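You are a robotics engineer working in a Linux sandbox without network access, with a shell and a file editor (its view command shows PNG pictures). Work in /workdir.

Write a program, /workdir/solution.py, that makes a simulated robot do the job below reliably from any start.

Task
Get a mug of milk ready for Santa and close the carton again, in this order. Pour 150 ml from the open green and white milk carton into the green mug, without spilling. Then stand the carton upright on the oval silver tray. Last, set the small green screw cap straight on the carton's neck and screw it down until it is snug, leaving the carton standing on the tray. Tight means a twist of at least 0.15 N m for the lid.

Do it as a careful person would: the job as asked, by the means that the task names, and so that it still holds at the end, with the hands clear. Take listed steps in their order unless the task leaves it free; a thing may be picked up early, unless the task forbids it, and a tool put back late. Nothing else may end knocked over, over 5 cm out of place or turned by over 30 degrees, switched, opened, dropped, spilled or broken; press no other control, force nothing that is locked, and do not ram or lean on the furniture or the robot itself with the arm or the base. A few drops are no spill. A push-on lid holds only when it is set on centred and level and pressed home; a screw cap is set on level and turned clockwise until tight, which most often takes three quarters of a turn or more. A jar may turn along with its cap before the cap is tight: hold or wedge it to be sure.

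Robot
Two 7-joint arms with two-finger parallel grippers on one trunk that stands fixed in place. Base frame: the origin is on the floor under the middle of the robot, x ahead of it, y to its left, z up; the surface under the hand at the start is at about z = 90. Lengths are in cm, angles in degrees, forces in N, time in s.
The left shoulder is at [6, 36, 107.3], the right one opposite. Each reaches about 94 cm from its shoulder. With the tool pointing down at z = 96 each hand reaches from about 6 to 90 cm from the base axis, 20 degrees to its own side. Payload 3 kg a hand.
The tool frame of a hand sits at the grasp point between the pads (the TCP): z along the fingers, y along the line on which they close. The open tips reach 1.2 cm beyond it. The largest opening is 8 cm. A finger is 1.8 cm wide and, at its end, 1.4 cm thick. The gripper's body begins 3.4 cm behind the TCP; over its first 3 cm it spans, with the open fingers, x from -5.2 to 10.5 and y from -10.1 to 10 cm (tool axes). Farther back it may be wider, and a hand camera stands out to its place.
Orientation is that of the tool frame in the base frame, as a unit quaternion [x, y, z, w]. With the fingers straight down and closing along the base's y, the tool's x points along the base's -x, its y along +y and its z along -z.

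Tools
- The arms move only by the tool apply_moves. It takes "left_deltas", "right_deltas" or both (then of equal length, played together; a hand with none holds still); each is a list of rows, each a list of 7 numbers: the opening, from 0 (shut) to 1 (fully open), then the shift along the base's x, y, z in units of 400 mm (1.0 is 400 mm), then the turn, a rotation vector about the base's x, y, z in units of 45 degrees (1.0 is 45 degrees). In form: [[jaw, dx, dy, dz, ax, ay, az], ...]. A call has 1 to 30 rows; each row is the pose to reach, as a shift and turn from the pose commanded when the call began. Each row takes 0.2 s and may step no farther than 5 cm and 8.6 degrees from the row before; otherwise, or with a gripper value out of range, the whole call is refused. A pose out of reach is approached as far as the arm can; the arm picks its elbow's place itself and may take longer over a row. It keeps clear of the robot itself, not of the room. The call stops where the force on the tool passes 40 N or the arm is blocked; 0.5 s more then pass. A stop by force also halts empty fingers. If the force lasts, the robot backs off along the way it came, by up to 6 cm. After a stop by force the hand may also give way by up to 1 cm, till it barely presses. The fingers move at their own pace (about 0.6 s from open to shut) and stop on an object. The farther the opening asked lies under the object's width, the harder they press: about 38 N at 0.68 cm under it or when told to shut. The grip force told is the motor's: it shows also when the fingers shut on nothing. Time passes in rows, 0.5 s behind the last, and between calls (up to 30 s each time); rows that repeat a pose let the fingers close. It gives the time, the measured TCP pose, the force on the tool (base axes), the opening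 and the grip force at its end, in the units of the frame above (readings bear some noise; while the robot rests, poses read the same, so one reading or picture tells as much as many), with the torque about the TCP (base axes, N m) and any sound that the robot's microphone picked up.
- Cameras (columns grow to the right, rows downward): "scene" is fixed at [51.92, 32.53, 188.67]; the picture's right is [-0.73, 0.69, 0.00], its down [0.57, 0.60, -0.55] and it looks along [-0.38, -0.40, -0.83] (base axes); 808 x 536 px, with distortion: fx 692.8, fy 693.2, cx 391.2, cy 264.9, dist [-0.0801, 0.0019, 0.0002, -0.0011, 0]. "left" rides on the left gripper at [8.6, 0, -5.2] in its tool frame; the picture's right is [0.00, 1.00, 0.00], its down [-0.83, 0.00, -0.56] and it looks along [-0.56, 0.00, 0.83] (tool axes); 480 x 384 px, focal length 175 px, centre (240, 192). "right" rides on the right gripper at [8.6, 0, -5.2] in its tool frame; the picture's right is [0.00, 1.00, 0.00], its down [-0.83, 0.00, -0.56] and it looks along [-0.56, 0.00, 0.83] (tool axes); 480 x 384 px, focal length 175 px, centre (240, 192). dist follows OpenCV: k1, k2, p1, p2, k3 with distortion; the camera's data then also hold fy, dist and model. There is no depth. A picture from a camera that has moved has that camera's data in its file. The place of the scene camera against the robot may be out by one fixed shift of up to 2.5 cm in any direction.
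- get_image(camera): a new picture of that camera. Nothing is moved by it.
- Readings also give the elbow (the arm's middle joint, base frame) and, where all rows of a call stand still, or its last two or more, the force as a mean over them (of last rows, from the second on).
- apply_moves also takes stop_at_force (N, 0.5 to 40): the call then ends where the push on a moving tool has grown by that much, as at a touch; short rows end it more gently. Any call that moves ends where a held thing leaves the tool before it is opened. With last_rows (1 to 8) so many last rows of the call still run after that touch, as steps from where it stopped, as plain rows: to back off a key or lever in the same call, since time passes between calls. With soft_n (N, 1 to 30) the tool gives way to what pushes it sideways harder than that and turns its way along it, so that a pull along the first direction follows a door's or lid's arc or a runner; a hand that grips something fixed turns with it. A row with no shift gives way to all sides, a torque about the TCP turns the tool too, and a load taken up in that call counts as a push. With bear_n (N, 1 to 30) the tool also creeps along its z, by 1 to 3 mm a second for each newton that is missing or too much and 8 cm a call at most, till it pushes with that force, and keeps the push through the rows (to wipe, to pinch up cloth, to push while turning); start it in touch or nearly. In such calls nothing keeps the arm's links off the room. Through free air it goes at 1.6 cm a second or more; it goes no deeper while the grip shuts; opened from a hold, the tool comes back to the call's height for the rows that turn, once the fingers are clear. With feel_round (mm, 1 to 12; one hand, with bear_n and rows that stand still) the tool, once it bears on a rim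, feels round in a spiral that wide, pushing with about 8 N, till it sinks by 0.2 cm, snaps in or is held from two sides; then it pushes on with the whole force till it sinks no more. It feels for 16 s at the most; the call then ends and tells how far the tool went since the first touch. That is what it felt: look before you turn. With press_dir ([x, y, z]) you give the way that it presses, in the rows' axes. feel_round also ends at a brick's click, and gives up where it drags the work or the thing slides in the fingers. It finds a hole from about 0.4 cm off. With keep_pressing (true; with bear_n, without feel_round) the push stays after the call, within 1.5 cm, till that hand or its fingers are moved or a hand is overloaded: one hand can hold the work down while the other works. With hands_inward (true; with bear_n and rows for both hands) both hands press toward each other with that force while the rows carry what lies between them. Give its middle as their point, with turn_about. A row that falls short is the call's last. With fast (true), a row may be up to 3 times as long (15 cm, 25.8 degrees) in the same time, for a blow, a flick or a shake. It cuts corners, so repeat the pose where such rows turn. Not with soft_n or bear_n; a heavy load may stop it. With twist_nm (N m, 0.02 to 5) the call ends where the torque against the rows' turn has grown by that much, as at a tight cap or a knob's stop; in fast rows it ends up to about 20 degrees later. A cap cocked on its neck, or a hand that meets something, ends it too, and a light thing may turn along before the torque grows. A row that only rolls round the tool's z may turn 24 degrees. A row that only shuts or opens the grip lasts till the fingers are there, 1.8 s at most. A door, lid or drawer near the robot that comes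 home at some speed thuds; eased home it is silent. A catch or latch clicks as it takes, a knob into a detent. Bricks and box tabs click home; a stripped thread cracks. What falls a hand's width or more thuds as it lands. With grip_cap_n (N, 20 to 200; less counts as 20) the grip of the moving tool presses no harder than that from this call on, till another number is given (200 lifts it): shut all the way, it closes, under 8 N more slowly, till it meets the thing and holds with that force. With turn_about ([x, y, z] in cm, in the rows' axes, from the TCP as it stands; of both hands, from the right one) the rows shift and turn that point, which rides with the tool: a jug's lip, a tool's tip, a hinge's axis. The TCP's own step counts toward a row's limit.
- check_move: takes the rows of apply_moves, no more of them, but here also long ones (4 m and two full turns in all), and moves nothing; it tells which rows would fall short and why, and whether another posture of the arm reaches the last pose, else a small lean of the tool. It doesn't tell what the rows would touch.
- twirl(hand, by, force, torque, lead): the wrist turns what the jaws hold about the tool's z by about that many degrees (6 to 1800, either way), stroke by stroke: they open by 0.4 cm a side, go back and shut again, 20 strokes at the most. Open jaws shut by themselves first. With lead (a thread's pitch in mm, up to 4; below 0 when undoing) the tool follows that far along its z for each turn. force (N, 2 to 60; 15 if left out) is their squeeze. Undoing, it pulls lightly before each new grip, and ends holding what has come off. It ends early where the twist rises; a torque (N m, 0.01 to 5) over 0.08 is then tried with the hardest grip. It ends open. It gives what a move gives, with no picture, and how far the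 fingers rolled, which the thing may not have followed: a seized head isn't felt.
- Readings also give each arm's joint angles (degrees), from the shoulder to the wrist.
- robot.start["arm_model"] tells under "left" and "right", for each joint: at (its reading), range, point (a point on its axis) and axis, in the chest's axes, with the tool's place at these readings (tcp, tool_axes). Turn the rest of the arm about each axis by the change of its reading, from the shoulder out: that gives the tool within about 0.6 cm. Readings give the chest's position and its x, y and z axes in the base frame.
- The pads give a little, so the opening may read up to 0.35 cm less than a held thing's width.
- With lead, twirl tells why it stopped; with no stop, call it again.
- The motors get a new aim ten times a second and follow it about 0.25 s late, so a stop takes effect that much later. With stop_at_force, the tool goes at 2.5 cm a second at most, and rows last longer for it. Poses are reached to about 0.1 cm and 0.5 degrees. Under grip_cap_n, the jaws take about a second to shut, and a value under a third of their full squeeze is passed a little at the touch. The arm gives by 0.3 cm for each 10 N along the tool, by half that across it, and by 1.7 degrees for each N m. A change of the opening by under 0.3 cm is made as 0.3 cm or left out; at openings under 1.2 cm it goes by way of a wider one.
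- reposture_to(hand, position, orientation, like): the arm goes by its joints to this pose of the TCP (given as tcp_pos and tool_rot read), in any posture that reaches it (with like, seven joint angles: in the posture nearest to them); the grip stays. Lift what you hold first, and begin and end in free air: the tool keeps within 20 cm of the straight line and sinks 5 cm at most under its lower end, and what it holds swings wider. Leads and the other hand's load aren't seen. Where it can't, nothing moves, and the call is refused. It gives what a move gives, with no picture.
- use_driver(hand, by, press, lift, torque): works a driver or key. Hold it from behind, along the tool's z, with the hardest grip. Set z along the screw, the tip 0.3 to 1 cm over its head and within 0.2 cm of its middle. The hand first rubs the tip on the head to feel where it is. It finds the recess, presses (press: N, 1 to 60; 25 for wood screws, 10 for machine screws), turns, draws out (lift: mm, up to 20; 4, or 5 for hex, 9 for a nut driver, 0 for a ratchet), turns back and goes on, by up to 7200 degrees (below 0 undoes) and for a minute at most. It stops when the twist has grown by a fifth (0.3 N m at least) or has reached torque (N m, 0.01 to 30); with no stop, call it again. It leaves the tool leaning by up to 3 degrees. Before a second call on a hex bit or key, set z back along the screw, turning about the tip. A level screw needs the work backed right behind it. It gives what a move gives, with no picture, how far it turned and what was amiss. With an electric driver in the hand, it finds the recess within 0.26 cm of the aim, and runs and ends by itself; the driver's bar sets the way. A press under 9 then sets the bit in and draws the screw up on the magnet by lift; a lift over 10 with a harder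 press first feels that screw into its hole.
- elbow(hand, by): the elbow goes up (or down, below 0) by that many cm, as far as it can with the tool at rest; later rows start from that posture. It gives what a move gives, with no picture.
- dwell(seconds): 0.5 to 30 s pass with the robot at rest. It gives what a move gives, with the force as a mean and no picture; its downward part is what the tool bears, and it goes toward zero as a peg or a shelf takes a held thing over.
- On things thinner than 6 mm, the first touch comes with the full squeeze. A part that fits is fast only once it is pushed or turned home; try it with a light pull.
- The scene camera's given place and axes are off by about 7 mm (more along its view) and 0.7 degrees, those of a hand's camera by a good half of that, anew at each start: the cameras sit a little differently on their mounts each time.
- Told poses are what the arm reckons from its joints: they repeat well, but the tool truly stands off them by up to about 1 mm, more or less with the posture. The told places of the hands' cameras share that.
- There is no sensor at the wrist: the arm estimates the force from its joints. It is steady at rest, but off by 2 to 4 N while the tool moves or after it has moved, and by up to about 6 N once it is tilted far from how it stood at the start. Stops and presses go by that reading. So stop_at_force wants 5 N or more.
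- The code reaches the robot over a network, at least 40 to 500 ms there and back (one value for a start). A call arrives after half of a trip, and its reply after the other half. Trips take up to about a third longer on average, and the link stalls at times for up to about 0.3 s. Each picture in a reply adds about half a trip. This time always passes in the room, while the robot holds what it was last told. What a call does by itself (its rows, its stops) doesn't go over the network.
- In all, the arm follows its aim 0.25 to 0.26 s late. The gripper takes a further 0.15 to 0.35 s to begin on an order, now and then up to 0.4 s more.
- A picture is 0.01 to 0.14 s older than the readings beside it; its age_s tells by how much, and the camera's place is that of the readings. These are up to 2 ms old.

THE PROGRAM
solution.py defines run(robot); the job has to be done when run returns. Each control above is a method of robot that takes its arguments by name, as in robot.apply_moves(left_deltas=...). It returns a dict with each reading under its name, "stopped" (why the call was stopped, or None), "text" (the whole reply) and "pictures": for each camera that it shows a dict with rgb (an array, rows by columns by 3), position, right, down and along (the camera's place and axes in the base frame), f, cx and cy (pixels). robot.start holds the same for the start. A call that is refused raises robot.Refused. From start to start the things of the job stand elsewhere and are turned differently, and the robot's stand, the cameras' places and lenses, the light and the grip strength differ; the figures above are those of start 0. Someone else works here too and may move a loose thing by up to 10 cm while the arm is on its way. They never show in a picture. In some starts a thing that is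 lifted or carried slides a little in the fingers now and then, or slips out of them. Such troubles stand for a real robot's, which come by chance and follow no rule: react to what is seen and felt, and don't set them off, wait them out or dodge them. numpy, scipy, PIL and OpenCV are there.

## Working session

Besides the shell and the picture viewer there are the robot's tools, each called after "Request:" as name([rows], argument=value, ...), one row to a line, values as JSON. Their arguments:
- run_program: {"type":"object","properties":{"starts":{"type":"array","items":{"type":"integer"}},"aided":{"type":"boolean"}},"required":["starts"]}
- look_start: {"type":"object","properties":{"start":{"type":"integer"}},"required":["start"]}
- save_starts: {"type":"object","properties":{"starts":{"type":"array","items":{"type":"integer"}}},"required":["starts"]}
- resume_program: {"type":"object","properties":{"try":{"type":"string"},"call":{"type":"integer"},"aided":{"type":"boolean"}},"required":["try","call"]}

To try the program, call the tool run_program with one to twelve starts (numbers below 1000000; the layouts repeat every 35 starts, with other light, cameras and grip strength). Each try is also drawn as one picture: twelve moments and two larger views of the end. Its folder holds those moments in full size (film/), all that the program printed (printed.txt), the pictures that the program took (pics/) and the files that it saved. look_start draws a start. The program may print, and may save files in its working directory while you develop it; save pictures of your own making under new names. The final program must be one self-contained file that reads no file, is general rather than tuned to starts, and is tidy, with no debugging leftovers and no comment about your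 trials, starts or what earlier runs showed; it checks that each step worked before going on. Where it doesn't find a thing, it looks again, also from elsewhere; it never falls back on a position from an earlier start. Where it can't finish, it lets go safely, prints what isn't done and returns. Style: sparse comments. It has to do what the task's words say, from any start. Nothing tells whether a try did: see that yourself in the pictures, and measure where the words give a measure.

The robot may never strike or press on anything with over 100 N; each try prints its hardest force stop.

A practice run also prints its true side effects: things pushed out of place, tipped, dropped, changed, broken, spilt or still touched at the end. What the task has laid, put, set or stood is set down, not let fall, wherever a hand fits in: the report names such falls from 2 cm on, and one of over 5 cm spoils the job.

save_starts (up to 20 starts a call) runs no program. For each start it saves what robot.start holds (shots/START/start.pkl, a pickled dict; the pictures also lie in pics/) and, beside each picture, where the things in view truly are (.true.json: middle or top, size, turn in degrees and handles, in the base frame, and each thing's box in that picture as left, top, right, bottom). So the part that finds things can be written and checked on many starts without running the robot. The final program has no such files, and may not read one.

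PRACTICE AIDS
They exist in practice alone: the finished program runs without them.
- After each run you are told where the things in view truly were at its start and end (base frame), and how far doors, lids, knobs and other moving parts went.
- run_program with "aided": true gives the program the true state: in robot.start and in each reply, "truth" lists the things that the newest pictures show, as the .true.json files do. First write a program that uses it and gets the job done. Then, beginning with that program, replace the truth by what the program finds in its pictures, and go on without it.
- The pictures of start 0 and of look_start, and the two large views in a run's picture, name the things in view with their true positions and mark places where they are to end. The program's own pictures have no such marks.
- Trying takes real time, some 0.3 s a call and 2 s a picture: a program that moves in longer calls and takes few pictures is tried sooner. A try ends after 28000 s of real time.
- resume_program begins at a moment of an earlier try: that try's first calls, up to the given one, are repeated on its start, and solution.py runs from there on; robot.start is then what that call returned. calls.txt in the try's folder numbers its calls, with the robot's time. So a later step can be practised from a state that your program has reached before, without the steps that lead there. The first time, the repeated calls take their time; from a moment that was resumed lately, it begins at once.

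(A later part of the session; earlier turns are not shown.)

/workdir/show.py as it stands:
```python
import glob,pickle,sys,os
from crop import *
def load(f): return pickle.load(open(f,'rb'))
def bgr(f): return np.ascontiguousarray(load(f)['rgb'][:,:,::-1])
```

```bash
cd /workdir; cat src/p0_geo.py src/p1_view.py src/p3_hand.py src/z_dev.py
```

```text
"""Pour 150 ml of milk into the mug, stand the carton on the tray and screw its cap on.

The left hand holds the carton. The right hand watches the level in the mug and fits the cap.
Lengths are in cm and angles in degrees.
"""
from collections import namedtuple
from functools import cached_property

import cv2
import numpy as np
from scipy.spatial.transform import Rotation

UP = np.array([0.0, 0.0, 1.0])
FLAT = np.array([1.0, 1.0, 0.0])


class Trouble(Exception):
    pass


class Lost(Trouble):
    """A thing is not where it was expected."""


class Dropped(Trouble):
    """A held thing has left the fingers."""


# ---------------------------------------------------------------- geometry

def sin(a):
    return np.sin(np.radians(a))


def cos(a):
    return np.cos(np.radians(a))


def norm(v):
    return float(np.linalg.norm(v))


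def unit(v):
    v = np.asarray(v, float)
    return v / np.maximum(np.linalg.norm(v, axis=-1, keepdims=True), 1e-9)


def wrap(a, period=360):
    return (a + period / 2) % period - period / 2


def heading(a):
    a = np.asarray(a, float)
    return np.stack([cos(a), sin(a), 0 * a], -1)


def bearing(v):
    return float(np.degrees(np.arctan2(v[1], v[0])))


def rotation(v):
    return Rotation.from_rotvec(np.asarray(v, float), degrees=True).as_matrix()


def turn_of(R):
    return Rotation.from_matrix(R).as_rotvec(degrees=True)


def frame(z, x):
    z = unit(z)
    x = unit(x - z * np.dot(x, z))
    return np.column_stack([x, np.cross(z, x), z])


def pointing_down(a):
    return frame(-UP, heading(a))


def pointing_level(a):
    return frame(heading(a), UP)


def segment(a, b, n=10):
    return np.linspace(np.asarray(a, float), np.asarray(b, float), n)


def arc(radius, z, start=0, end=360, n=48):
    return radius * heading(start + (np.arange(n) + 0.5) * (end - start) / n) + z * UP


def grid(reach, step):
    ticks = [np.arange(-round(r / step), round(r / step) + 1) * step for r in reach]
    return np.stack(np.meshgrid(*ticks), -1).reshape(-1, len(ticks))

# ---------------------------------------------------------------- pictures

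GREEN = np.array([-0.8, 0.9, -0.1])
LIGHT = np.array([0.4, 0.7, 0.6])
DARK = np.array([-1.0, -0.2, 0.0])
ANY = np.zeros(3)

CAMERA_PLACE = np.array([8.6, 0.0, -5.2])
CAMERA_DIP = 34.25
CAMERA_AXES = rotation([0, -CAMERA_DIP, 0]) @ rotation([0, 0, 90])

# Straight edges of one fully open finger and of the hand's body, in the tool frame.
FINGER_EDGES = np.array([
    [[0.86, 5.20, 0.975], [0.86, 4.15, 0.945]],
    [[0.87, 5.386, 0.60], [0.87, 5.393, -0.50]],
    [[0.87, 4.864, 0.60], [0.87, 4.878, -0.48]],
    [[0.60, 4.704, -0.63], [-0.60, 4.710, -0.624]],
    [[-0.865, 4.70, -0.555], [-0.865, 4.14, -0.548]],
    [[0.92, 5.748, -0.986], [1.011, 6.399, -2.104]],
    [[-0.895, 4.905, -0.95], [-1.007, 5.497, -1.926]],
    [[0.895, 4.956, -0.964], [1.006, 5.589, -2.089]],
    [[1.409, 4.30, -3.404], [1.409, 1.20, -3.404]]])


def sample(image, uv):
    count = uv.size // 2
    rows = np.resize(uv.astype(np.float32), (count // 1000 + 1, 1000, 2))
    out = cv2.remap(image, rows, None, cv2.INTER_LINEAR, borderMode=cv2.BORDER_REPLICATE)
    return out.reshape((-1,) + image.shape[2:])[:count].reshape(uv.shape[:-1] + image.shape[2:])


class View:
    """A hand camera's picture, placed by the pose of the tool and the camera's mount on it."""

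    def __init__(self, picture, place, axes, mount, opening=None):
        self.picture = picture
        self.image = cv2.GaussianBlur(picture["rgb"].astype(np.float32), (0, 0), 0.7)
        self.origin = place + axes @ (CAMERA_PLACE + mount[:3])
        self.axes = axes @ rotation(mount[3:]) @ CAMERA_AXES
        self.focal = picture["f"]
        self.centre = np.array([picture["cx"], picture["cy"]]) - 0.5
        self.clear = np.zeros(self.image.shape[:2], np.uint8)
        self.clear[2:-2, 2:-2] = 1
        if opening is not None:
            self.hide_hand(place, axes, opening / 2)

    def hide_hand(self, place, axes, half):
        def hide(points):
            uv = self.project(place + np.array(points) @ axes.T)
            cv2.fillConvexPoly(self.clear, cv2.convexHull(np.round(uv).astype(np.int32)), 0)

        for side in (-1, 1):
            for outline in ([(-0.1, 1.15), (1.55, 1.15), (1.7, -0.8), (-0.1, -0.8)],
                            [(0.6, -0.6), (1.75, -0.6), (2.7, -2.3), (2.7, -3.6), (1.0, -3.6)]):
                hide([(x, side * (half + y), z) for y, z in outline for x in (-1.05, 1.05)])
        hide([(x, y, -3.3) for x in (1.45, -3.0) for y in (-12, 12)])

    def project(self, points):
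        q = (points - self.origin) @ self.axes
        return self.centre + self.focal * q[..., :2] / np.maximum(q[..., 2:], 0.1)

    def shows(self, points):
        return self.shows_pixel(self.project(points))

    def shows_pixel(self, uv):
        u, v = np.moveaxis(np.round(uv).astype(int), -1, 0)
        rows, columns = self.clear.shape
        return self.clear[np.clip(v, 0, rows - 1), np.clip(u, 0, columns - 1)] > 0

    def colours(self, points):
        return sample(self.image, self.project(points))

    @cached_property
    def green(self):
        r, g, b = np.moveaxis(self.image, -1, 0)
        return np.clip((np.minimum(g - r + 0.35 * (g - b), g - b) / (g + 12) - 0.02) / 0.13, 0, 1)

    @cached_property
    def pale(self):
        """High on white and silver things, low on red wood and on green."""
        return np.log(self.image.min(2) + 12)

    @cached_property
    def red(self):
        return np.log(self.image[..., 0] + 12)

    def scale_at(self, point):
        return self.focal / norm(point - self.origin)

    def mean(self, feature, points, shifts):
        """For each shift of the points, the feature's mean over those that show; NaN if few do."""
        uv = self.project(points + shifts[:, None])
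        shown = self.shows_pixel(uv)
        total = (sample(feature, uv) * shown).sum(1)
        return np.where(shown.mean(1) > 0.4, total / np.maximum(shown.sum(1), 1), np.nan)


def best(score, shifts, count=1, apart=3.0):
    """The best scores that lie apart from each other, with their shifts."""
    score, found = np.nan_to_num(score, nan=-9.0), []
    for _ in range(count):
        k = score.argmax()
        found.append((score[k], shifts[k]))
        score[np.linalg.norm(shifts - shifts[k], axis=1) < apart] = -9.0
    return found


def flanks(eye, radius, low, high, n, tint=ANY):
    """The two outlines of a cylinder about z, as seen from the eye."""
    half = np.degrees(np.arccos(min(radius / max(norm(eye[:2]), 1e-6), 1)))
    line = segment(low * UP, high * UP, n)
    return [(line + radius * heading(bearing(eye) + a), line.mean(0), tint) for a in (-half, half)]


def placed(curves, place, axes):
    return [(place + points @ axes.T, place + axes @ inside, tint) for points, inside, tint in curves]


def outline(view, curves):
    """Pixels, tangents, outward normals and tints of curves given as (points, a point inside, tint inside)."""
    uv, along, out, tint = [], [], [], []
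    for points, inside, colour in curves:
        p = view.project(points)
        t = unit(np.gradient(p, axis=0))
        n = t[:, ::-1] * [1, -1]
        n *= np.where(((p - view.project(inside)) * n).sum(1) < 0, -1, 1)[:, None]
        uv.append(p), along.append(t), out.append(n), tint.append(np.tile(colour, (len(p), 1)))
    return [np.concatenate(a) for a in (uv, along, out, tint)]


def contrast(view, feature, curves, shifts, widths):
    """For each shift of the tinted curves, how much the feature drops across them, over widths in pixels."""
    curves = [curve for curve in curves if curve[2].any()]
    _, _, out, tint = outline(view, curves)
    uv = view.project(np.concatenate([curve[0] for curve in curves]) + shifts[:, None])
    drop = sum(sample(feature, uv - w * out) - sample(feature, uv + w * out) for w in widths) / len(widths)
    shown = view.shows_pixel(uv)
    return (np.tanh(2 * drop) * np.sign(tint[:, 1]) * shown).sum(1) / np.maximum(shown.sum(1), 0.7 * len(out))


def sharpness(view, curves, shifts):
    """For each shift of the curves, how much the colour changes across them."""
    out = outline(view, curves)[2]
    uv = view.project(np.concatenate([curve[0] for curve in curves]) + shifts[:, None])
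    change = np.linalg.norm(sample(view.image, uv - 1.5 * out) - sample(view.image, uv + 1.5 * out), axis=-1)
    return np.tanh(change / 40).mean(1)


def trace_edges(view, curves, reach):
    """Seek each curve's edge along its normals."""
    uv, along, out, tint = outline(view, curves)
    steps = np.arange(-reach - 1, reach + 1.01, 0.5)
    line = uv[:, None] + out[:, None] * steps[:, None]
    profile = sum(sample(view.image, line + k * along[:, None]) for k in (-1, 0, 1)) / 3
    drop, steps = profile[:, :-2] - profile[:, 2:], steps[1:-1]
    edge = np.where(tint.any(1)[:, None], (drop * tint[:, None]).sum(2), np.linalg.norm(drop, axis=2))
    crest = (edge[:, 1:-1] >= edge[:, :-2]) & (edge[:, 1:-1] >= edge[:, 2:])
    merit = crest * np.sqrt(np.maximum(edge[:, 1:-1], 0)) * np.exp(-0.5 * (steps[1:-1] / reach) ** 2)
    k, i = np.arange(len(uv)), merit.argmax(1) + 1
    a, b, c = edge[k, i - 1], edge[k, i], edge[k, i + 1]
    shift = steps[i] + np.clip(0.25 * (a - c) / np.minimum(a - 2 * b + c, -1e-6), -0.25, 0.25)
    shown = view.shows_pixel(uv + 2 * out) & view.shows_pixel(uv - 2 * out)
    strength = np.clip((b - 2.5) / 5, 0, 1) * crest[k, i - 1] * shown
    return uv + out * shift[:, None], out, strength, shown


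def fit_edges(views, model, guess, spread, reaches=(5, 3, 2, 1.5)):
    """Fit the curves of model(x, view) to the edges in the views.

    Returns x, the share of the shown points that lie on an edge, and the share that shows.
    """
    guess, spread = np.array(guess, float), np.array(spread, float)
    x = guess.copy()
    for reach in reaches:
        traced = [trace_edges(view, model(x, view), reach) for view in views]
        found, out, strength, shown = (np.concatenate(a) for a in zip(*traced))

        def miss(y):
            uv = [view.project(np.concatenate([c[0] for c in model(y, view)])) for view in views]
            return ((np.concatenate(uv) - found) * out).sum(1)

        r = miss(x)
        slope = np.column_stack([(miss(x + d) - r) * 1e3 for d in np.diag(spread * 1e-3)])
        step = np.zeros(len(x))
        for width in (reach, reach / 2, reach / 3, reach / 3):
            w = strength / (1 + ((r + slope @ step) / width) ** 2) ** 2
            step = -np.linalg.solve(slope.T @ (slope * w[:, None]) + np.eye(len(x)),
                                    slope.T @ (w * r) + (x - guess) / spread)
        x = x + step * spread
    good = (np.abs(miss(x)) < 1.0) & (strength > 0.3)
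    return x, good.sum() / max(shown.sum(), 1), shown.mean()


def find_mount(pictures):
    """How a camera truly sits on its hand, from the edges of the open fingers in its pictures."""
    lines = [segment(a * side, b * side, 7) for side in ([1, 1, 1], [1, -1, 1]) for a, b in FINGER_EDGES]
    views = [View(p, np.zeros(3), np.eye(3), np.zeros(6)) for p in pictures]

    def model(x, view):
        R = rotation(x[3:])
        return [((line - CAMERA_PLACE - x[:3]) @ R + CAMERA_PLACE, UP, ANY) for line in lines]

    across, along = np.arange(-1.2, 1.21, 0.08), np.arange(-1.8, 1.81, 0.15)
    shifts = np.stack(np.meshgrid(across, across, along), -1).reshape(-1, 3) @ CAMERA_AXES.T
    score = np.zeros(len(shifts))
    slopes = [[cv2.Sobel(v.image, -1, *d) / 8 for d in ((1, 0), (0, 1))] for v in views]
    for line in lines:
        t = unit(np.diff(views[0].project(line[[0, -1]]), axis=0))[0]
        edge = np.mean([np.minimum(np.linalg.norm(gx * t[1] - gy * t[0], axis=2), 15)
                        - 0.5 * np.minimum(np.linalg.norm(gx * t[0] + gy * t[1], axis=2), 15)
                        for gx, gy in slopes], 0).astype(np.float32)
        score += sample(edge, views[0].project(line[::2, None] - shifts)).sum(0)
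    guess = np.r_[shifts[score.argmax()], 0, 0, 0]
    mount, support, _ = fit_edges(views, model, guess, [1.0] * 3 + [0.6] * 3, (4, 3, 2, 1.5))
    return mount, support


Fit = namedtuple("Fit", "place axes contrast support")


def fit_thing(view, feature, edges_for, place, attitudes, axes, reach, spread):
    """Fit the edges of a thing near a place, in one of the attitudes. Reach and spread go by the axes."""
    scale = view.scale_at(place)
    step = max(0.1, 1.4 / scale)
    shifts = grid(reach, step) @ axes.T
    tried, fits = [], []
    for R in attitudes:
        edges = placed(edges_for((view.origin - place) @ R), place, R)
        tried.append((*best(contrast(view, feature, edges, shifts, (0.8 * step * scale, 2 * step * scale)),
                            shifts)[0], R))
    for _, shift, R in sorted(tried, key=lambda t: -t[0])[:3]:
        edges = edges_for((view.origin - place - shift) @ R)

        def pose(x):
            return place + shift + axes @ x[:3], axes @ rotation(x[3:]) @ axes.T @ R

        x, support, _ = fit_edges([view], lambda x, _: placed(edges, *pose(x)), np.zeros(6), spread,
                                  (max(3, 0.2 * scale), max(2.5, 0.12 * scale), 2, 1.5))
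        sharp = contrast(view, feature, placed(edges, *pose(x)), np.zeros((1, 3)), (2, 3))[0]
        fits.append(Fit(*pose(x), sharp, support))
    return max(fits, key=lambda fit: fit.contrast + fit.support)


# ---------------------------------------------------------------- the hands

def looking_down(eye):
    axes = pointing_down(180) @ rotation([0, CAMERA_DIP, 0])
    return np.asarray(eye, float) - axes @ CAMERA_PLACE, axes


def row_count(shift, turn, step, swing):
    return max(1, int(np.ceil(max(norm(shift) / step, norm(turn) / swing))))


def eased(count):
    """Shares of the way for a move that begins and ends gently, no step being over 1 / count."""
    if count < 2:
        return np.ones(1)
    speed = np.minimum(np.minimum(np.arange(1, count + 3), np.arange(count + 2, 0, -1)), 3)
    return np.cumsum(speed) / speed.sum()


class Hand:
    def __init__(self, robot, readings, name):
        self.robot, self.readings, self.name = robot, readings, name
        self.jaw = 1.0
        self.open_pictures = [robot.start["pictures"][name]]
        self.mount = find_mount(self.open_pictures)[0]

    @property
    def place(self):
        return np.array(self.readings[self.name + "_tcp_pos"], float)

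    @property
    def axes(self):
        return Rotation.from_quat(self.readings[self.name + "_tool_rot"]).as_matrix()

    @property
    def opening(self):
        return self.readings[self.name + "_gripper_width"]

    def note(self, reply):
        self.readings.update(reply)
        return reply["stopped"]

    def look(self):
        picture = self.robot.get_image(camera=self.name)["pictures"][self.name]
        if self.opening > 7.97 and len(self.open_pictures) < 3:
            self.open_pictures.append(picture)
            self.mount = find_mount(self.open_pictures)[0]
        return View(picture, self.place, self.axes, self.mount, self.opening)

    def rows(self, poses):
        place, axes = self.place, self.axes
        return {self.name + "_deltas": [
            [self.jaw, *((p - place) / 40).tolist(), *(turn_of(R @ axes.T) / 45).tolist()] for p, R in poses]}

    def reaches(self, poses):
        return "every row is in reach" in self.robot.check_move(**self.rows(poses))["text"]

    def play(self, poses, **options):
        """Go through the poses, one to a row. Returns why the hand was stopped, if it was."""
        for first in range(0, len(poses), 30):
            stopped = self.note(self.robot.apply_moves(**self.rows(poses[first:first + 30]), **options))
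            if stopped and "left the tool" in stopped:
                raise Dropped(f"what the {self.name} hand held slipped out")
            if stopped:
                return stopped
        return None

    def line_to(self, place, axes, step, swing, ease):
        start, turned = self.place, self.axes
        shift = np.zeros(3) if place is None else place - start
        turn = np.zeros(3) if axes is None else turn_of(axes @ turned.T)
        count = row_count(shift, turn, step, swing)
        shares = eased(count) if ease else np.arange(1, count + 1) / count
        return [(start + s * shift, rotation(s * turn) @ turned) for s in shares]

    def move(self, place=None, axes=None, step=3.5, swing=6.5):
        self.follow(self.line_to(place, axes, step, swing, True))

    def follow(self, poses):
        stopped = self.play(poses)
        place, axes = poses[-1]
        if stopped or norm(self.place - place) > 1.0 or norm(turn_of(self.axes @ axes.T)) > 4:
            raise Trouble(f"the {self.name} hand did not get where it should: {stopped or 'out of reach'}")

    def rise_to(self, z, **pace):
        if self.place[2] < z - 0.3:
            self.move(self.place * FLAT + z * UP, **pace)

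    def touch_down(self, depth, step, force):
        """Go down until something is touched, and tell whether it was."""
        return bool(self.play(self.line_to(self.place - depth * UP, None, step, 5, False), stop_at_force=force))

    def grip(self, opening, **options):
        self.jaw = float(opening) / 8
        self.play([(self.place, self.axes)] * 4, **options)


import pickle, sys, traceback
np.set_printoptions(precision=2, suppress=True, linewidth=220)
_log = []; _job = []; _n = [0]; _views = []
def _fmt(a):
    if isinstance(a, (float, np.floating)): return f'{a:.2f}'
    if isinstance(a, (tuple, list)): return '(' + ' '.join(map(_fmt, a)) + ')'
    return str(a)
def log(*a):
    open('log.txt', 'a').write(f"{_job[0].readings['time']:.1f} " + ' '.join(map(_fmt, a)) + '\n')
_init = Job.__init__
def _init2(self, robot): _job.append(self); _init(self, robot)
Job.__init__ = _init2
_look = Hand.look
def _look2(self):
    v = _look(self); _n[0] += 1
    names = [f.name for f in traceback.extract_stack()[:-1] if f.name != 'g']
    tag = '.'.join(names[-2:])
    P = dict(v.picture); P['png'] = cv2.imencode('.png', P.pop('rgb'), [cv2.IMWRITE_PNG_COMPRESSION, 1])[1]
    P['state'] = {k: x for k, x in self.readings.items() if k not in ('pictures', 'truth', 'text', 'arm_model')}
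    P['truth'] = dict(_T); P['hand'] = self.name; P['mount'] = self.mount; j = _job[0]
    P['job'] = {k: (tuple(x) if isinstance(x, tuple) else x) for k, x in vars(j).items() if k not in ('robot', 'readings', 'left', 'right', 'gauge')}; P['gauge'] = dict(vars(j.gauge), wall=None)
    pickle.dump(P, open(f'im_{_n[0]:03d}_{tag}.pkl', 'wb'))
    return v
Hand.look = _look2
def _traced(name):
    f = getattr(Job, name)
    def g(self, *a, **k):
        try:
            r = f(self, *a, **k)
        except Trouble as e:
            if not hasattr(e, 'told'): e.told = 1; log('TROUBLE', name, repr(e), [x.lineno for x in traceback.extract_tb(e.__traceback__) if x.name != 'g'], self.left.place, self.right.place, self.left.opening, self.right.opening)
            raise
        if name == 'see_carton' and not r: log('UNSEEN', _n[0], fit_carton.q)
        if name in ('turn_carton', 'take_carton', 'await_milk', 'pick_cap', 'steady_carton', 'seat_cap', 'tighten_cap', 'stand_on_tray'): log('done', name, _n[0], self.tilt)
        return r
    setattr(Job, name, g)
for _k, _f in list(vars(Job).items()):
    if callable(_f) and not _k.startswith('_'): _traced(_k)
_T = {}
class _Spy:
    def __init__(s, r): s.r = r; s.start = r.start; s.Refused = r.Refused
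    def __getattr__(s, k):
        def f(**a):
            r = getattr(s.r, k)(**a)
            for t in r.get('truth') or []:
                n = t['name']; j = _job[0]
                if n in ('milk carton', 'mug', 'silver tray', 'lid'):
                    free = not (n == 'milk carton' and j.held) and not (n == 'lid' and j.held_cap is not None)
                    if n in _T and free and norm(np.array(t['centre']) - _T[n]['centre']) > .6: log('TRUTH', n, t['centre'], t['yaw'], t['tilt'])
                    _T[n] = t
            if r.get('stopped') and 'grown' not in r['stopped'] and k != 'twirl': log('STOP', r['stopped'][:110])
            return r
        return f
_run = run
def run(robot): _run(_Spy(robot))
def resumed(robot, run_dir, n):
    import glob
    fs = sorted(glob.glob(f'/workdir/runs/{run_dir}/im_*.pkl'))[:n]
    Ps = [pickle.load(open(f, 'rb')) for f in fs]
    j = Job.__new__(Job); _job.append(j)
    j.robot, j.readings = robot, dict(Ps[-1]['state']); j.readings.update(robot.start)
    for name in ('left', 'right'):
        h = Hand.__new__(Hand); h.robot, h.readings, h.name = robot, j.readings, name
        h.open_pictures = [0] * 3; h.mount = [P['mount'] for P in Ps if P['hand'] == name][-1]
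        h.jaw = 1.0 if h.opening > 7.9 else 0.0
        setattr(j, name, h)
    vars(j).update(Ps[-1]['job']); j.carton = Fit(*j.carton); j.gauge = Gauge(); vars(j.gauge).update(Ps[-1].get('gauge', {}))
    return j
```

```bash
cd /workdir; cat dev/lib.py dev/t5.py dev/t6.py dev/pl.py dev/res.py; ls runs | tail -40; ls runs/047_start305 | head -30
```

```text
import sys,glob,os,pickle; sys.path[:0]=['/workdir']
src=''.join(open(f).read() for f in sorted(glob.glob('/workdir/src/p[0-9]_*.py')))
exec(compile(src,'sol','exec'))
from show import load,crop,mont
np.set_printoptions(precision=3,suppress=True,linewidth=200)
def pose_of(S,h): return np.array(S[h+'_tcp_pos'],float),Rotation.from_quat(S[h+'_tool_rot']).as_matrix()
def view_of(f,mount,h=None):
    P=load(f); h=h or ('left' if 'left' in os.path.basename(f) else 'right'); S=P['state']
    v=View(P,*pose_of(S,h),mount,S[h+'_gripper_width']); v.state=S; return v
_M={}
def start_mount(n,h):
    if (n,h) not in _M: _M[n,h]=find_mount([load(f'/workdir/shots/{n}/start.pkl')['pictures'][h]])[0]
    return _M[n,h]
def draw(v,curves,k=3,box=None,gamma=.8,size=None):
    uv=np.concatenate([v.project(c[0] if isinstance(c,tuple) else c) for c in curves]) if len(curves) else np.zeros((0,2))
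    if box is None:
        c=(uv.min(0)+uv.max(0))/2; r=np.ptp(uv,axis=0).max()*.65+4
    else: c=np.array(box[:2],float); r=box[2]
    size=size or 600; k=size/2/r
    im=crop(np.clip(255*(v.picture['rgb'][:,:,::-1]/255.)**gamma,0,255).astype(np.uint8),c[0],c[1],r,size)
    for p in uv: cv2.circle(im,tuple(np.round(((p-c)*k+size/2)*8).astype(int).clip(-10**5,10**5)),12,(255,255,0),-1,cv2.LINE_AA,3)
    return im
def pics(name,runs='01[45]'):
    fs=[f for f in glob.glob(f'/workdir/runs/{runs}_start*/im_*.pkl') if os.path.basename(f)[7:-4]==name]
    return sorted(fs,key=lambda f:(int(f.split('_start')[1].split('/')[0]),f))
def tag(f): return f.split('/')[-2].replace('_start','s')+'/'+os.path.basename(f)[3:6]
def vw(f):
    P=load(f); v=View(P,*pose_of(P['state'],P['hand']),P['mount'],P['state'][P['hand']+'_gripper_width']); v.state=P['state']; v.truth=P.get('truth'); v.tag=tag(f); v.tcp=pose_of(P['state'],P['hand']); return v
def sheet(ims,cols,out='v/a.png',labels=None):
    ims=[np.ascontiguousarray(i) for i in ims]
    for i,l in zip(ims,labels or []): cv2.putText(i,str(l),(3,14),0,.45,(0,255,255),1,cv2.LINE_AA)
    ims+=[ims[0]*0]*(-len(ims)%cols)
    cv2.imwrite('/workdir/'+out,np.vstack([np.hstack(ims[i:i+cols]) for i in range(0,len(ims),cols)]))
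def tmug(T): return np.array(T['mug']['centre'])*FLAT-1.9*heading(T['mug']['yaw'])
def ttop(T): return np.array(T['milk carton']['centre'])*FLAT+UP*(T['milk carton']['centre'][2]+11.65)
def log(*a): pass
def nv(f):
    P=load(f)
    if 'png' in P: P['rgb']=cv2.imdecode(P['png'],1)
    v=View(P,*pose_of(P['state'],P['hand']),P['mount'],P['state'][P['hand']+'_gripper_width']); v.state=P['state']; v.truth=P.get("truth"); v.job=P['job']; v.gauge=P.get('gauge'); v.tag=tag(f); v.tcp=pose_of(P['state'],P['hand']); v.hand=P['hand']; return v
def ims_of(run,pat=''): return sorted(glob.glob(f'/workdir/runs/{run}/im_*{pat}*.pkl'))
def gauge_of(v):
    g=Gauge(); g.empty=v.gauge['empty']; g.aim(v,v.gauge['mug']); return g
from lib import *
ims=[];lab=[]
for run in sys.argv[1:]:
    fs=ims_of(run,'run_milk'); fs=[fs[i] for i in np.linspace(1,len(fs)-1,5).astype(int)]+ims_of(run,'fill_mug.look')[-1:]
    for f in fs:
        v=nv(f); g=gauge_of(v); V=g.volume(v); z=MUG_FLOOR+V/np.pi/MUG_BORE**2
        uv=v.project(g.mug-1*UP)
        a=draw(v,[g.mug*FLAT+arc(MUG_BORE,z,bearing(g.mug-v.origin)-70,bearing(g.mug-v.origin)+70,5)],box=(uv[0],uv[1],85),size=310,gamma=.65)
        d=np.clip(128+200*(g.shade(v)-g.empty),0,255).astype(np.uint8)[::-1]; d=cv2.cvtColor(cv2.resize(d,(310,len(g.HEIGHTS))),cv2.COLOR_GRAY2BGR)
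        y=int(round((g.HEIGHTS[-1]-z)/.05)); d[y,:25]=(0,0,255); d[y,-25:]=(0,0,255)
        ims.append(np.vstack([a,d])); lab.append(f'{v.tag} {V:.0f}')
sheet(ims,6,labels=lab)
from lib import *
ims=[];lab=[]
for run in sys.argv[1:]:
    fs=ims_of(run,'await_milk'); first=ims_of(run,'run_milk')[0]; fs=[f for f in fs if f<first][-2:]
    a,b=[nv(f) for f in fs]; g=gauge_of(b); uv=b.project(g.mug-1*UP)
    A=draw(b,[],box=(uv[0],uv[1],85),size=230,gamma=.65)
    d=np.log(b.image.mean(2)+10)-np.log(a.image.mean(2)+10); d=np.clip(128+400*d,0,255).astype(np.uint8)
    D=crop(cv2.cvtColor(d,cv2.COLOR_GRAY2BGR),uv[0],uv[1],85,230)
    ims.append(np.vstack([A,D])); lab.append(f'{b.tag}')
sheet(ims,6,labels=lab)
import sys,glob
for a in sys.argv[1:]:
  for d in sorted(glob.glob(f'/workdir/runs/{a}')):
    out=[]
    for l in open(d+'/log.txt'):
        w=l.split()
        if w[1]=='wait': out.append(f'w{float(w[2]):.0f}:{w[3]}/{float(w[4]):.0f}')
        elif w[1]=='flow': out.append(f'{float(w[2]):.1f}:{float(w[3]):.0f}')
        elif w[1]=='rest': out.append(f'REST{w[3]}')
        elif w[1]=='SLID': out.append('SLID'+l[l.index('['):l.index(']')+1])
        elif w[1]=='done' and w[2]=='await_milk': out.append(f'| t{w[0]}')
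        elif w[1]=='TROUBLE': out.append(f'! t{w[0]}')
    print(d.split('/')[-1],' '.join(out))
import sys,glob,re
for d in sorted(glob.glob(f'/workdir/runs/{sys.argv[1]}_start*'),key=lambda d:int(d.split('start')[1])):
    L=open(d+'/log.txt').read().split('\n'); out=[]
    for l in L:
        w=l.split()
        if len(w)<2: continue
        if w[1]=='side': out.append(f'side{float(w[2]):.0f}/{w[3]}')
        elif w[1]=='SLID': out.append('slid'+re.sub(r'\s+',',',l[l.index('['):l.index(']')+1]))
        elif w[1]=='HELD': out.append('HELDUNSEEN')
        elif w[1]=='UNSEEN': out.append(' '.join(w[1:]))
        elif w[1]=='TROUBLE': out.append('!'+l[l.index('TROUBLE')+8:l.index(')')+1].replace('is not where it was','..'))
        elif w[1]=='tray': out.append('tray'+w[-3].strip('(')+('N' if w[2]=='None' else ''))
        elif w[1]=='stood': out.append('gap'+w[2])
        elif w[1]=='line': out.append('L'+('' if out[-1][0]=='L' else w[4]))
        elif w[1]=='cap': out.append('room'+w[-5])
        elif w[1]=='height': out.append('h'+w[2].strip('(')+'/'+w[3].strip(')'))
        elif w[1]=='twirl': out.append('tw'+('OK' if 'asked for' in l else l[l.index('twirl')+5:][:50])+re.search(r' (\d+)\.00 ',l)[1])
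        elif w[1]=='rest': out.append('ml'+w[3])
        elif w[1] in('blocked','right'): out.append(' '.join(w[1:]))
        elif w[1]=='STOP' and 'as much' not in l: out.append(l[l.index('STOP'):][:70])
    print(d.split('start')[1],' '.join(out))
039_start2
040_start2
041_start121
041_start17
041_start183
041_start2
041_start200
041_start201
041_start202
041_start203
041_start204
041_start205
042_start183
043_start121
044_start2
045_start17
046_start121
046_start163
046_start167
046_start17
046_start171
046_start175
046_start183
046_start2
046_start200
046_start201
046_start202
046_start203
047_start300
047_start301
047_start302
047_start303
047_start304
047_start305
047_start306
047_start307
047_start308
047_start309
047_start310
047_start311
calls.txt
film
film.png
im_001_fetch_carton.find_tray.pkl
im_002_fetch_carton.survey.pkl
im_003_fetch_carton.survey.pkl
im_004_close_in.expect_carton.pkl
im_005_close_in.expect_carton.pkl
im_006_take_carton.close_in.pkl
im_007_take_carton.see_held_carton.pkl
im_008_raise_carton.see_held_carton.pkl
im_009_bring_to_mug.see_held_carton.pkl
im_010_pour.take_up_watch.pkl
im_011_pour.take_up_watch.pkl
im_012_await_milk.look_into_mug.pkl
im_013_await_milk.look_into_mug.pkl
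im_014_await_milk.look_into_mug.pkl
im_015_await_milk.look_into_mug.pkl
im_016_await_milk.look_into_mug.pkl
im_017_await_milk.look_into_mug.pkl
im_018_await_milk.look_into_mug.pkl
im_019_await_milk.see_held_carton.pkl
im_020_await_milk.look_into_mug.pkl
im_021_await_milk.see_held_carton.pkl
im_022_await_milk.look_into_mug.pkl
im_023_await_milk.look_into_mug.pkl
im_024_await_milk.look_into_mug.pkl
im_025_await_milk.look_into_mug.pkl
im_026_await_milk.see_held_carton.pkl
im_027_await_milk.look_into_mug.pkl
```

```bash
cd /workdir; python3 dev/pl.py '047_start*'; cd dev; python3 t5.py 047_start305 047_start301 047_start302; ls -d ../runs/{019,025,029}* ; for r in 019 025 029; do ls ../runs/${r}_start*/ | grep im_ | sed 's/im_[0-9]*_//' | sort | uniq -c; done
```

```text
047_start300 w50:0.07/0 w55:0.20/0 w60:0.08/0 w65:0.07/0 w70:0.28/0 | t60.0 69.9:0 71.0:0 71.9:0 73.0:0 74.0:0 74.8:0 75.6:0 76.3:0 76.9:0 77.4:0 78.0:0 78.5:0 78.9:0 79.3:0 79.7:0 80.1:0 80.5:0 80.9:0 81.2:0 81.6:0 ! t80.6
047_start301 w50:0.11/0 w55:0.06/0 w60:0.06/0 w65:0.09/0 w70:0.09/0 w73:0.09/0 w76:0.09/0 SLID[7.79 0.04 0.25] w77:0.11/0 w79:0.09/0 w80:0.08/0 w81:0.10/0 SLID[7.78 0.02 0.59] w82:0.08/0 w83:0.11/0 w84:0.08/0 w85:0.08/0 w87:0.09/0 w88:0.09/0 w89:0.08/0 w90:0.08/0 w91:1.14/0 | t89.7 91.0:0 91.3:0 91.6:9 92.0:9 92.5:19 92.8:26 93.1:39 93.4:47 93.6:54 93.8:67 94.1:69 94.4:75 94.7:84 95.1:99 95.4:99 95.6:114 95.9:122 96.1:127 96.2:133 96.2:144 96.2:150 REST147.70
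047_start302 w50:0.15/0 w55:0.09/0 w60:0.10/0 w65:0.09/0 w70:0.16/0 w73:0.13/0 w76:0.11/0 w77:0.12/0 w79:0.18/0 w80:0.11/0 w81:0.11/0 w82:0.13/0 w83:0.09/0 w84:0.09/0 w85:0.12/0 w87:0.10/0 w88:0.12/0 w89:0.12/0 w90:0.13/0 w91:0.10/0 w92:0.91/0 | t73.1 92.1:0 92.4:6 92.7:11 93.0:17 93.2:22 93.4:28 93.6:22 93.8:30 94.1:34 94.3:43 94.6:45 94.8:58 95.0:60 95.1:60 95.3:67 95.6:79 95.8:92 95.9:90 96.0:97 96.2:99 96.5:110 96.8:114 97.0:118 97.2:125 97.3:133 97.4:133 97.4:138 97.3:146 97.3:146 97.4:157 REST153.31
047_start303 w50:0.13/0 w55:0.05/0 w60:0.16/0 w65:0.12/0 w70:0.10/0 w73:0.09/0 w76:0.08/0 w77:0.14/0 w79:0.08/0 w80:0.08/0 w81:0.06/0 w82:0.18/0 w83:0.10/0 w84:0.08/0 w85:0.25/0 | t66.0 85.4:0 85.8:0 86.1:0 86.4:0 86.7:0 87.1:0 87.4:0 87.7:0 88.0:0 88.4:0 88.7:0 89.0:0 89.3:0 89.7:6 90.0:7 90.3:9 90.6:17 90.8:24 91.0:22 91.2:30 91.4:32 91.6:36 91.8:36 92.1:47 92.3:54 92.5:62 92.6:58 92.7:71 92.9:73 93.0:79 ! t92.3
047_start304 SLID[5.58 0.01 0.65] SLID[6.26 0.04 0.51] w50:0.10/0 w55:0.14/0 w60:0.16/0 w65:0.10/0 w70:0.20/0 w73:0.14/0 w76:0.11/0 w77:0.10/0 w79:0.10/0 w80:0.16/0 w81:0.20/0 w82:0.15/0 w83:0.10/0 w84:0.12/0 w85:0.10/0 w87:0.12/0 w88:0.13/0 w89:0.18/0 w90:1.47/6 | t91.0 89.9:7 90.2:11 90.5:19 90.7:30 90.8:28 91.0:43 91.1:41 91.3:45 91.6:49 91.8:52 92.1:62 92.3:69 92.5:75 92.7:88 92.8:90 92.9:86 93.1:95 93.4:103 93.7:112 93.8:112 94.0:118 94.1:122 94.3:129 94.4:136 94.3:142 94.3:142 REST145.83
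047_start305 w50:0.05/0 w55:0.12/0 w60:0.07/0 w65:0.13/0 w70:0.16/0 w73:0.05/0 w76:0.11/0 w77:0.11/0 w79:0.11/0 w80:0.07/0 w81:0.06/0 w82:0.15/0 w83:0.08/0 w84:0.06/0 w85:0.09/0 w87:0.06/0 w88:1.23/0 | t97.2 87.7:0 88.0:0 88.3:0 88.9:0 89.5:7 90.2:19 90.6:30 91.0:37 91.3:49 91.6:54 92.0:65 92.4:71 92.8:82 93.2:93 93.6:107 93.9:120 94.0:125 94.0:131 94.1:140 94.2:144 94.2:151 REST117.79 w91:0.04/122 w92:0.07/120 w93:0.23/122 w93:0.32/125 | t145.4 93.3:120 93.6:125 93.8:108 94.4:120 95.0:127 95.3:129 95.4:131 95.7:176 REST172.01
047_start306 w50:0.21/0 w55:0.18/0 w60:0.13/0 w65:0.13/0 w70:0.15/0 w73:0.15/0 w76:0.15/0 w77:0.15/0 w79:0.17/0 w80:0.16/0 w81:0.17/0 w82:0.14/0 w83:0.13/0 w84:0.13/0 w85:0.17/0 w87:0.12/0 w88:0.16/0 w89:0.16/0 w90:0.15/0 w91:1.63/2 | t120.3 91.0:7 91.3:13 91.6:21 92.1:28 92.5:34 92.9:37 93.3:43 93.8:64 94.1:69 94.3:82 94.5:88 94.9:101 95.2:108 95.5:118 95.8:120 96.0:138 96.0:140 95.9:150 REST149.57
047_start307 w50:0.05/0 w55:0.06/0 w60:0.12/0 w65:0.09/0 w70:0.07/0 w73:0.12/0 w76:0.06/0 w77:0.08/0 w79:0.07/0 w80:0.06/0 w81:0.10/0 w82:0.06/0 w83:0.04/0 w84:0.08/0 w85:0.12/0 w87:0.13/0 w88:0.21/0 w89:0.09/0 w90:0.09/0 w91:0.54/0 | t69.9 91.0:0 91.3:0 91.6:0 92.0:11 92.2:17 92.4:22 92.6:26 92.7:26 92.9:28 93.2:34 93.4:37 93.6:43 93.8:49 94.0:58 94.1:58 94.3:67 94.4:71 94.6:79 94.8:88 94.9:90 95.0:90 95.2:99 95.3:105 95.5:108 95.7:110 95.9:114 96.1:123 96.3:123 96.4:131 96.5:138 96.4:146 96.4:146 REST147.70
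047_start308 w50:0.09/0 w55:0.15/0 w60:0.08/0 w65:0.25/0 | t73.7 65.0:0 66.6:0 68.0:0 69.5:0 71.1:0 72.4:0 73.3:0 74.2:0 75.0:0 75.8:0 76.4:0 77.0:0 77.5:0 78.0:0 78.5:0 78.9:0 79.3:0 79.7:0 80.1:0 80.4:0 80.8:0 ! t95.0
047_start309 w50:0.13/0 w55:0.14/0 w60:0.18/0 w65:0.16/0 w70:0.25/0 w73:0.19/0 w76:0.21/0 w77:0.21/0 w79:0.16/0 w80:0.23/0 w81:0.15/0 w82:0.15/0 w83:0.17/0 w84:0.20/0 w85:0.16/0 w87:0.18/0 w88:0.20/0 w89:0.33/0 | t79.5 88.8:6 89.1:7 89.4:7 89.8:9 90.3:22 90.6:30 90.8:37 91.0:47 91.2:54 91.4:56 91.6:65 91.9:64 92.3:73 92.6:77 92.9:92 93.1:92 93.3:103 93.5:105 93.8:122 93.8:122 93.9:125 94.0:129 94.2:140 94.2:142 94.3:146 94.3:153 REST157.05
047_start310 w50:0.10/0 w55:0.08/0 w60:0.09/0 w65:0.08/0 w70:0.14/0 w73:0.12/0 w76:0.11/0 w77:0.05/0 w79:0.08/0 w80:0.16/0 w81:0.12/0 w82:0.11/0 w83:0.12/0 w84:0.06/0 w85:0.06/0 w87:0.10/0 w88:0.08/0 w89:0.13/0 w90:1.64/0 | t93.5 89.9:0 90.2:11 90.5:19 90.9:26 91.2:22 91.6:34 92.1:39 92.5:60 92.7:69 92.9:71 93.2:77 93.6:90 94.0:99 94.3:108 94.6:118 94.8:127 94.9:135 94.8:146 REST145.83
047_start311 w50:0.10/0 w55:0.11/0 w60:0.11/0 w65:0.11/0 w70:0.11/0 w73:0.15/0 w76:0.11/0 w77:0.12/0 w79:0.09/0 w80:0.21/0 w81:0.09/0 w82:0.13/0 w83:0.11/0 w84:0.11/0 w85:0.09/0 w87:0.14/0 w88:1.43/0 | t90.9 87.7:0 88.0:2 88.3:4 88.8:17 89.3:24 89.6:19 90.0:37 90.4:45 90.7:54 91.0:65 91.3:73 91.6:80 91.9:84 92.3:97 92.6:110 92.8:108 93.0:122 93.3:125 93.5:136 93.5:150 REST145.83 SLID[ 6.87 -0.04  0.67]
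../runs/019_start0
../runs/019_start13
../runs/025_start17
../runs/025_start18
../runs/025_start2
../runs/025_start21
../runs/025_start5
../runs/025_start6
../runs/029_start113
../runs/029_start117
../runs/029_start121
../runs/029_start127
     69 await_milk.look_into_mug.pkl
     14 await_milk.see_held_carton.pkl
      2 bring_to_mug.see_held_carton.pkl
      2 close_carton.find_cap.pkl
      6 close_carton.pick_cap.pkl
      2 close_carton.seat_cap.pkl
      8 expect_carton.see_carton.pkl
      2 fetch_carton.find_tray.pkl
      4 fetch_carton.survey.pkl
      2 fill_mug.look_into_mug.pkl
      4 pour.take_up_watch.pkl
      2 run.stand_on_tray.pkl
     65 run_milk.look_into_mug.pkl
      4 seat_cap.cap_height.pkl
     18 seat_cap.line_up_cap.pkl
      2 stand_on_tray.find_tray.pkl
      6 stand_on_tray.see_held_carton.pkl
      2 steady_carton.see_carton.pkl
      2 take_carton.see_held_carton.pkl
      2 tighten_cap.cap_height.pkl
     12 _quick.look_into_mug.pkl
      8 bring_to_mug.see_held_carton.pkl
     26 carry_carton.see_held_carton.pkl
      7 close_carton.seat_cap.pkl
      5 close_carton.steady_carton.pkl
     22 close_in.expect_carton.pkl
      6 fetch_cap.find_cap.pkl
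      6 fetch_carton.find_tray.pkl
     12 fetch_carton.survey.pkl
     18 pick_cap.hover_over_cap.pkl
      2 pour.find_mug_again.pkl
     16 pour.take_up_watch.pkl
     20 run.stand_on_tray.pkl
      9 seat_cap.cap_is_under.pkl
     48 seat_cap.line_up_cap.pkl
     10 stand_on_tray.find_tray.pkl
      5 steady_carton.close_in.pkl
      6 take_carton.close_in.pkl
      9 take_carton.see_held_carton.pkl
      4 tighten_cap.cap_is_under.pkl
      6 turn_carton.expect_carton.pkl
     82 await_milk.look_into_mug.pkl
     18 await_milk.see_held_carton.pkl
      4 bring_to_mug.see_held_carton.pkl
      8 carry_carton.see_held_carton.pkl
      4 close_carton.seat_cap.pkl
      4 close_carton.steady_carton.pkl
     16 close_in.expect_carton.pkl
      5 fetch_cap.find_cap.pkl
      4 fetch_carton.find_tray.pkl
      8 fetch_carton.survey.pkl
      4 fill_mug.look_into_mug.pkl
     15 pick_cap.hover_over_cap.pkl
      8 pour.take_up_watch.pkl
      4 run.stand_on_tray.pkl
     99 run_milk.look_into_mug.pkl
      4 seat_cap.cap_is_under.pkl
     16 seat_cap.line_up_cap.pkl
      4 stand_on_tray.find_tray.pkl
      4 steady_carton.close_in.pkl
      4 take_carton.close_in.pkl
      4 take_carton.see_held_carton.pkl
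      4 tighten_cap.cap_is_under.pkl
      6 turn_carton.expect_carton.pkl
```

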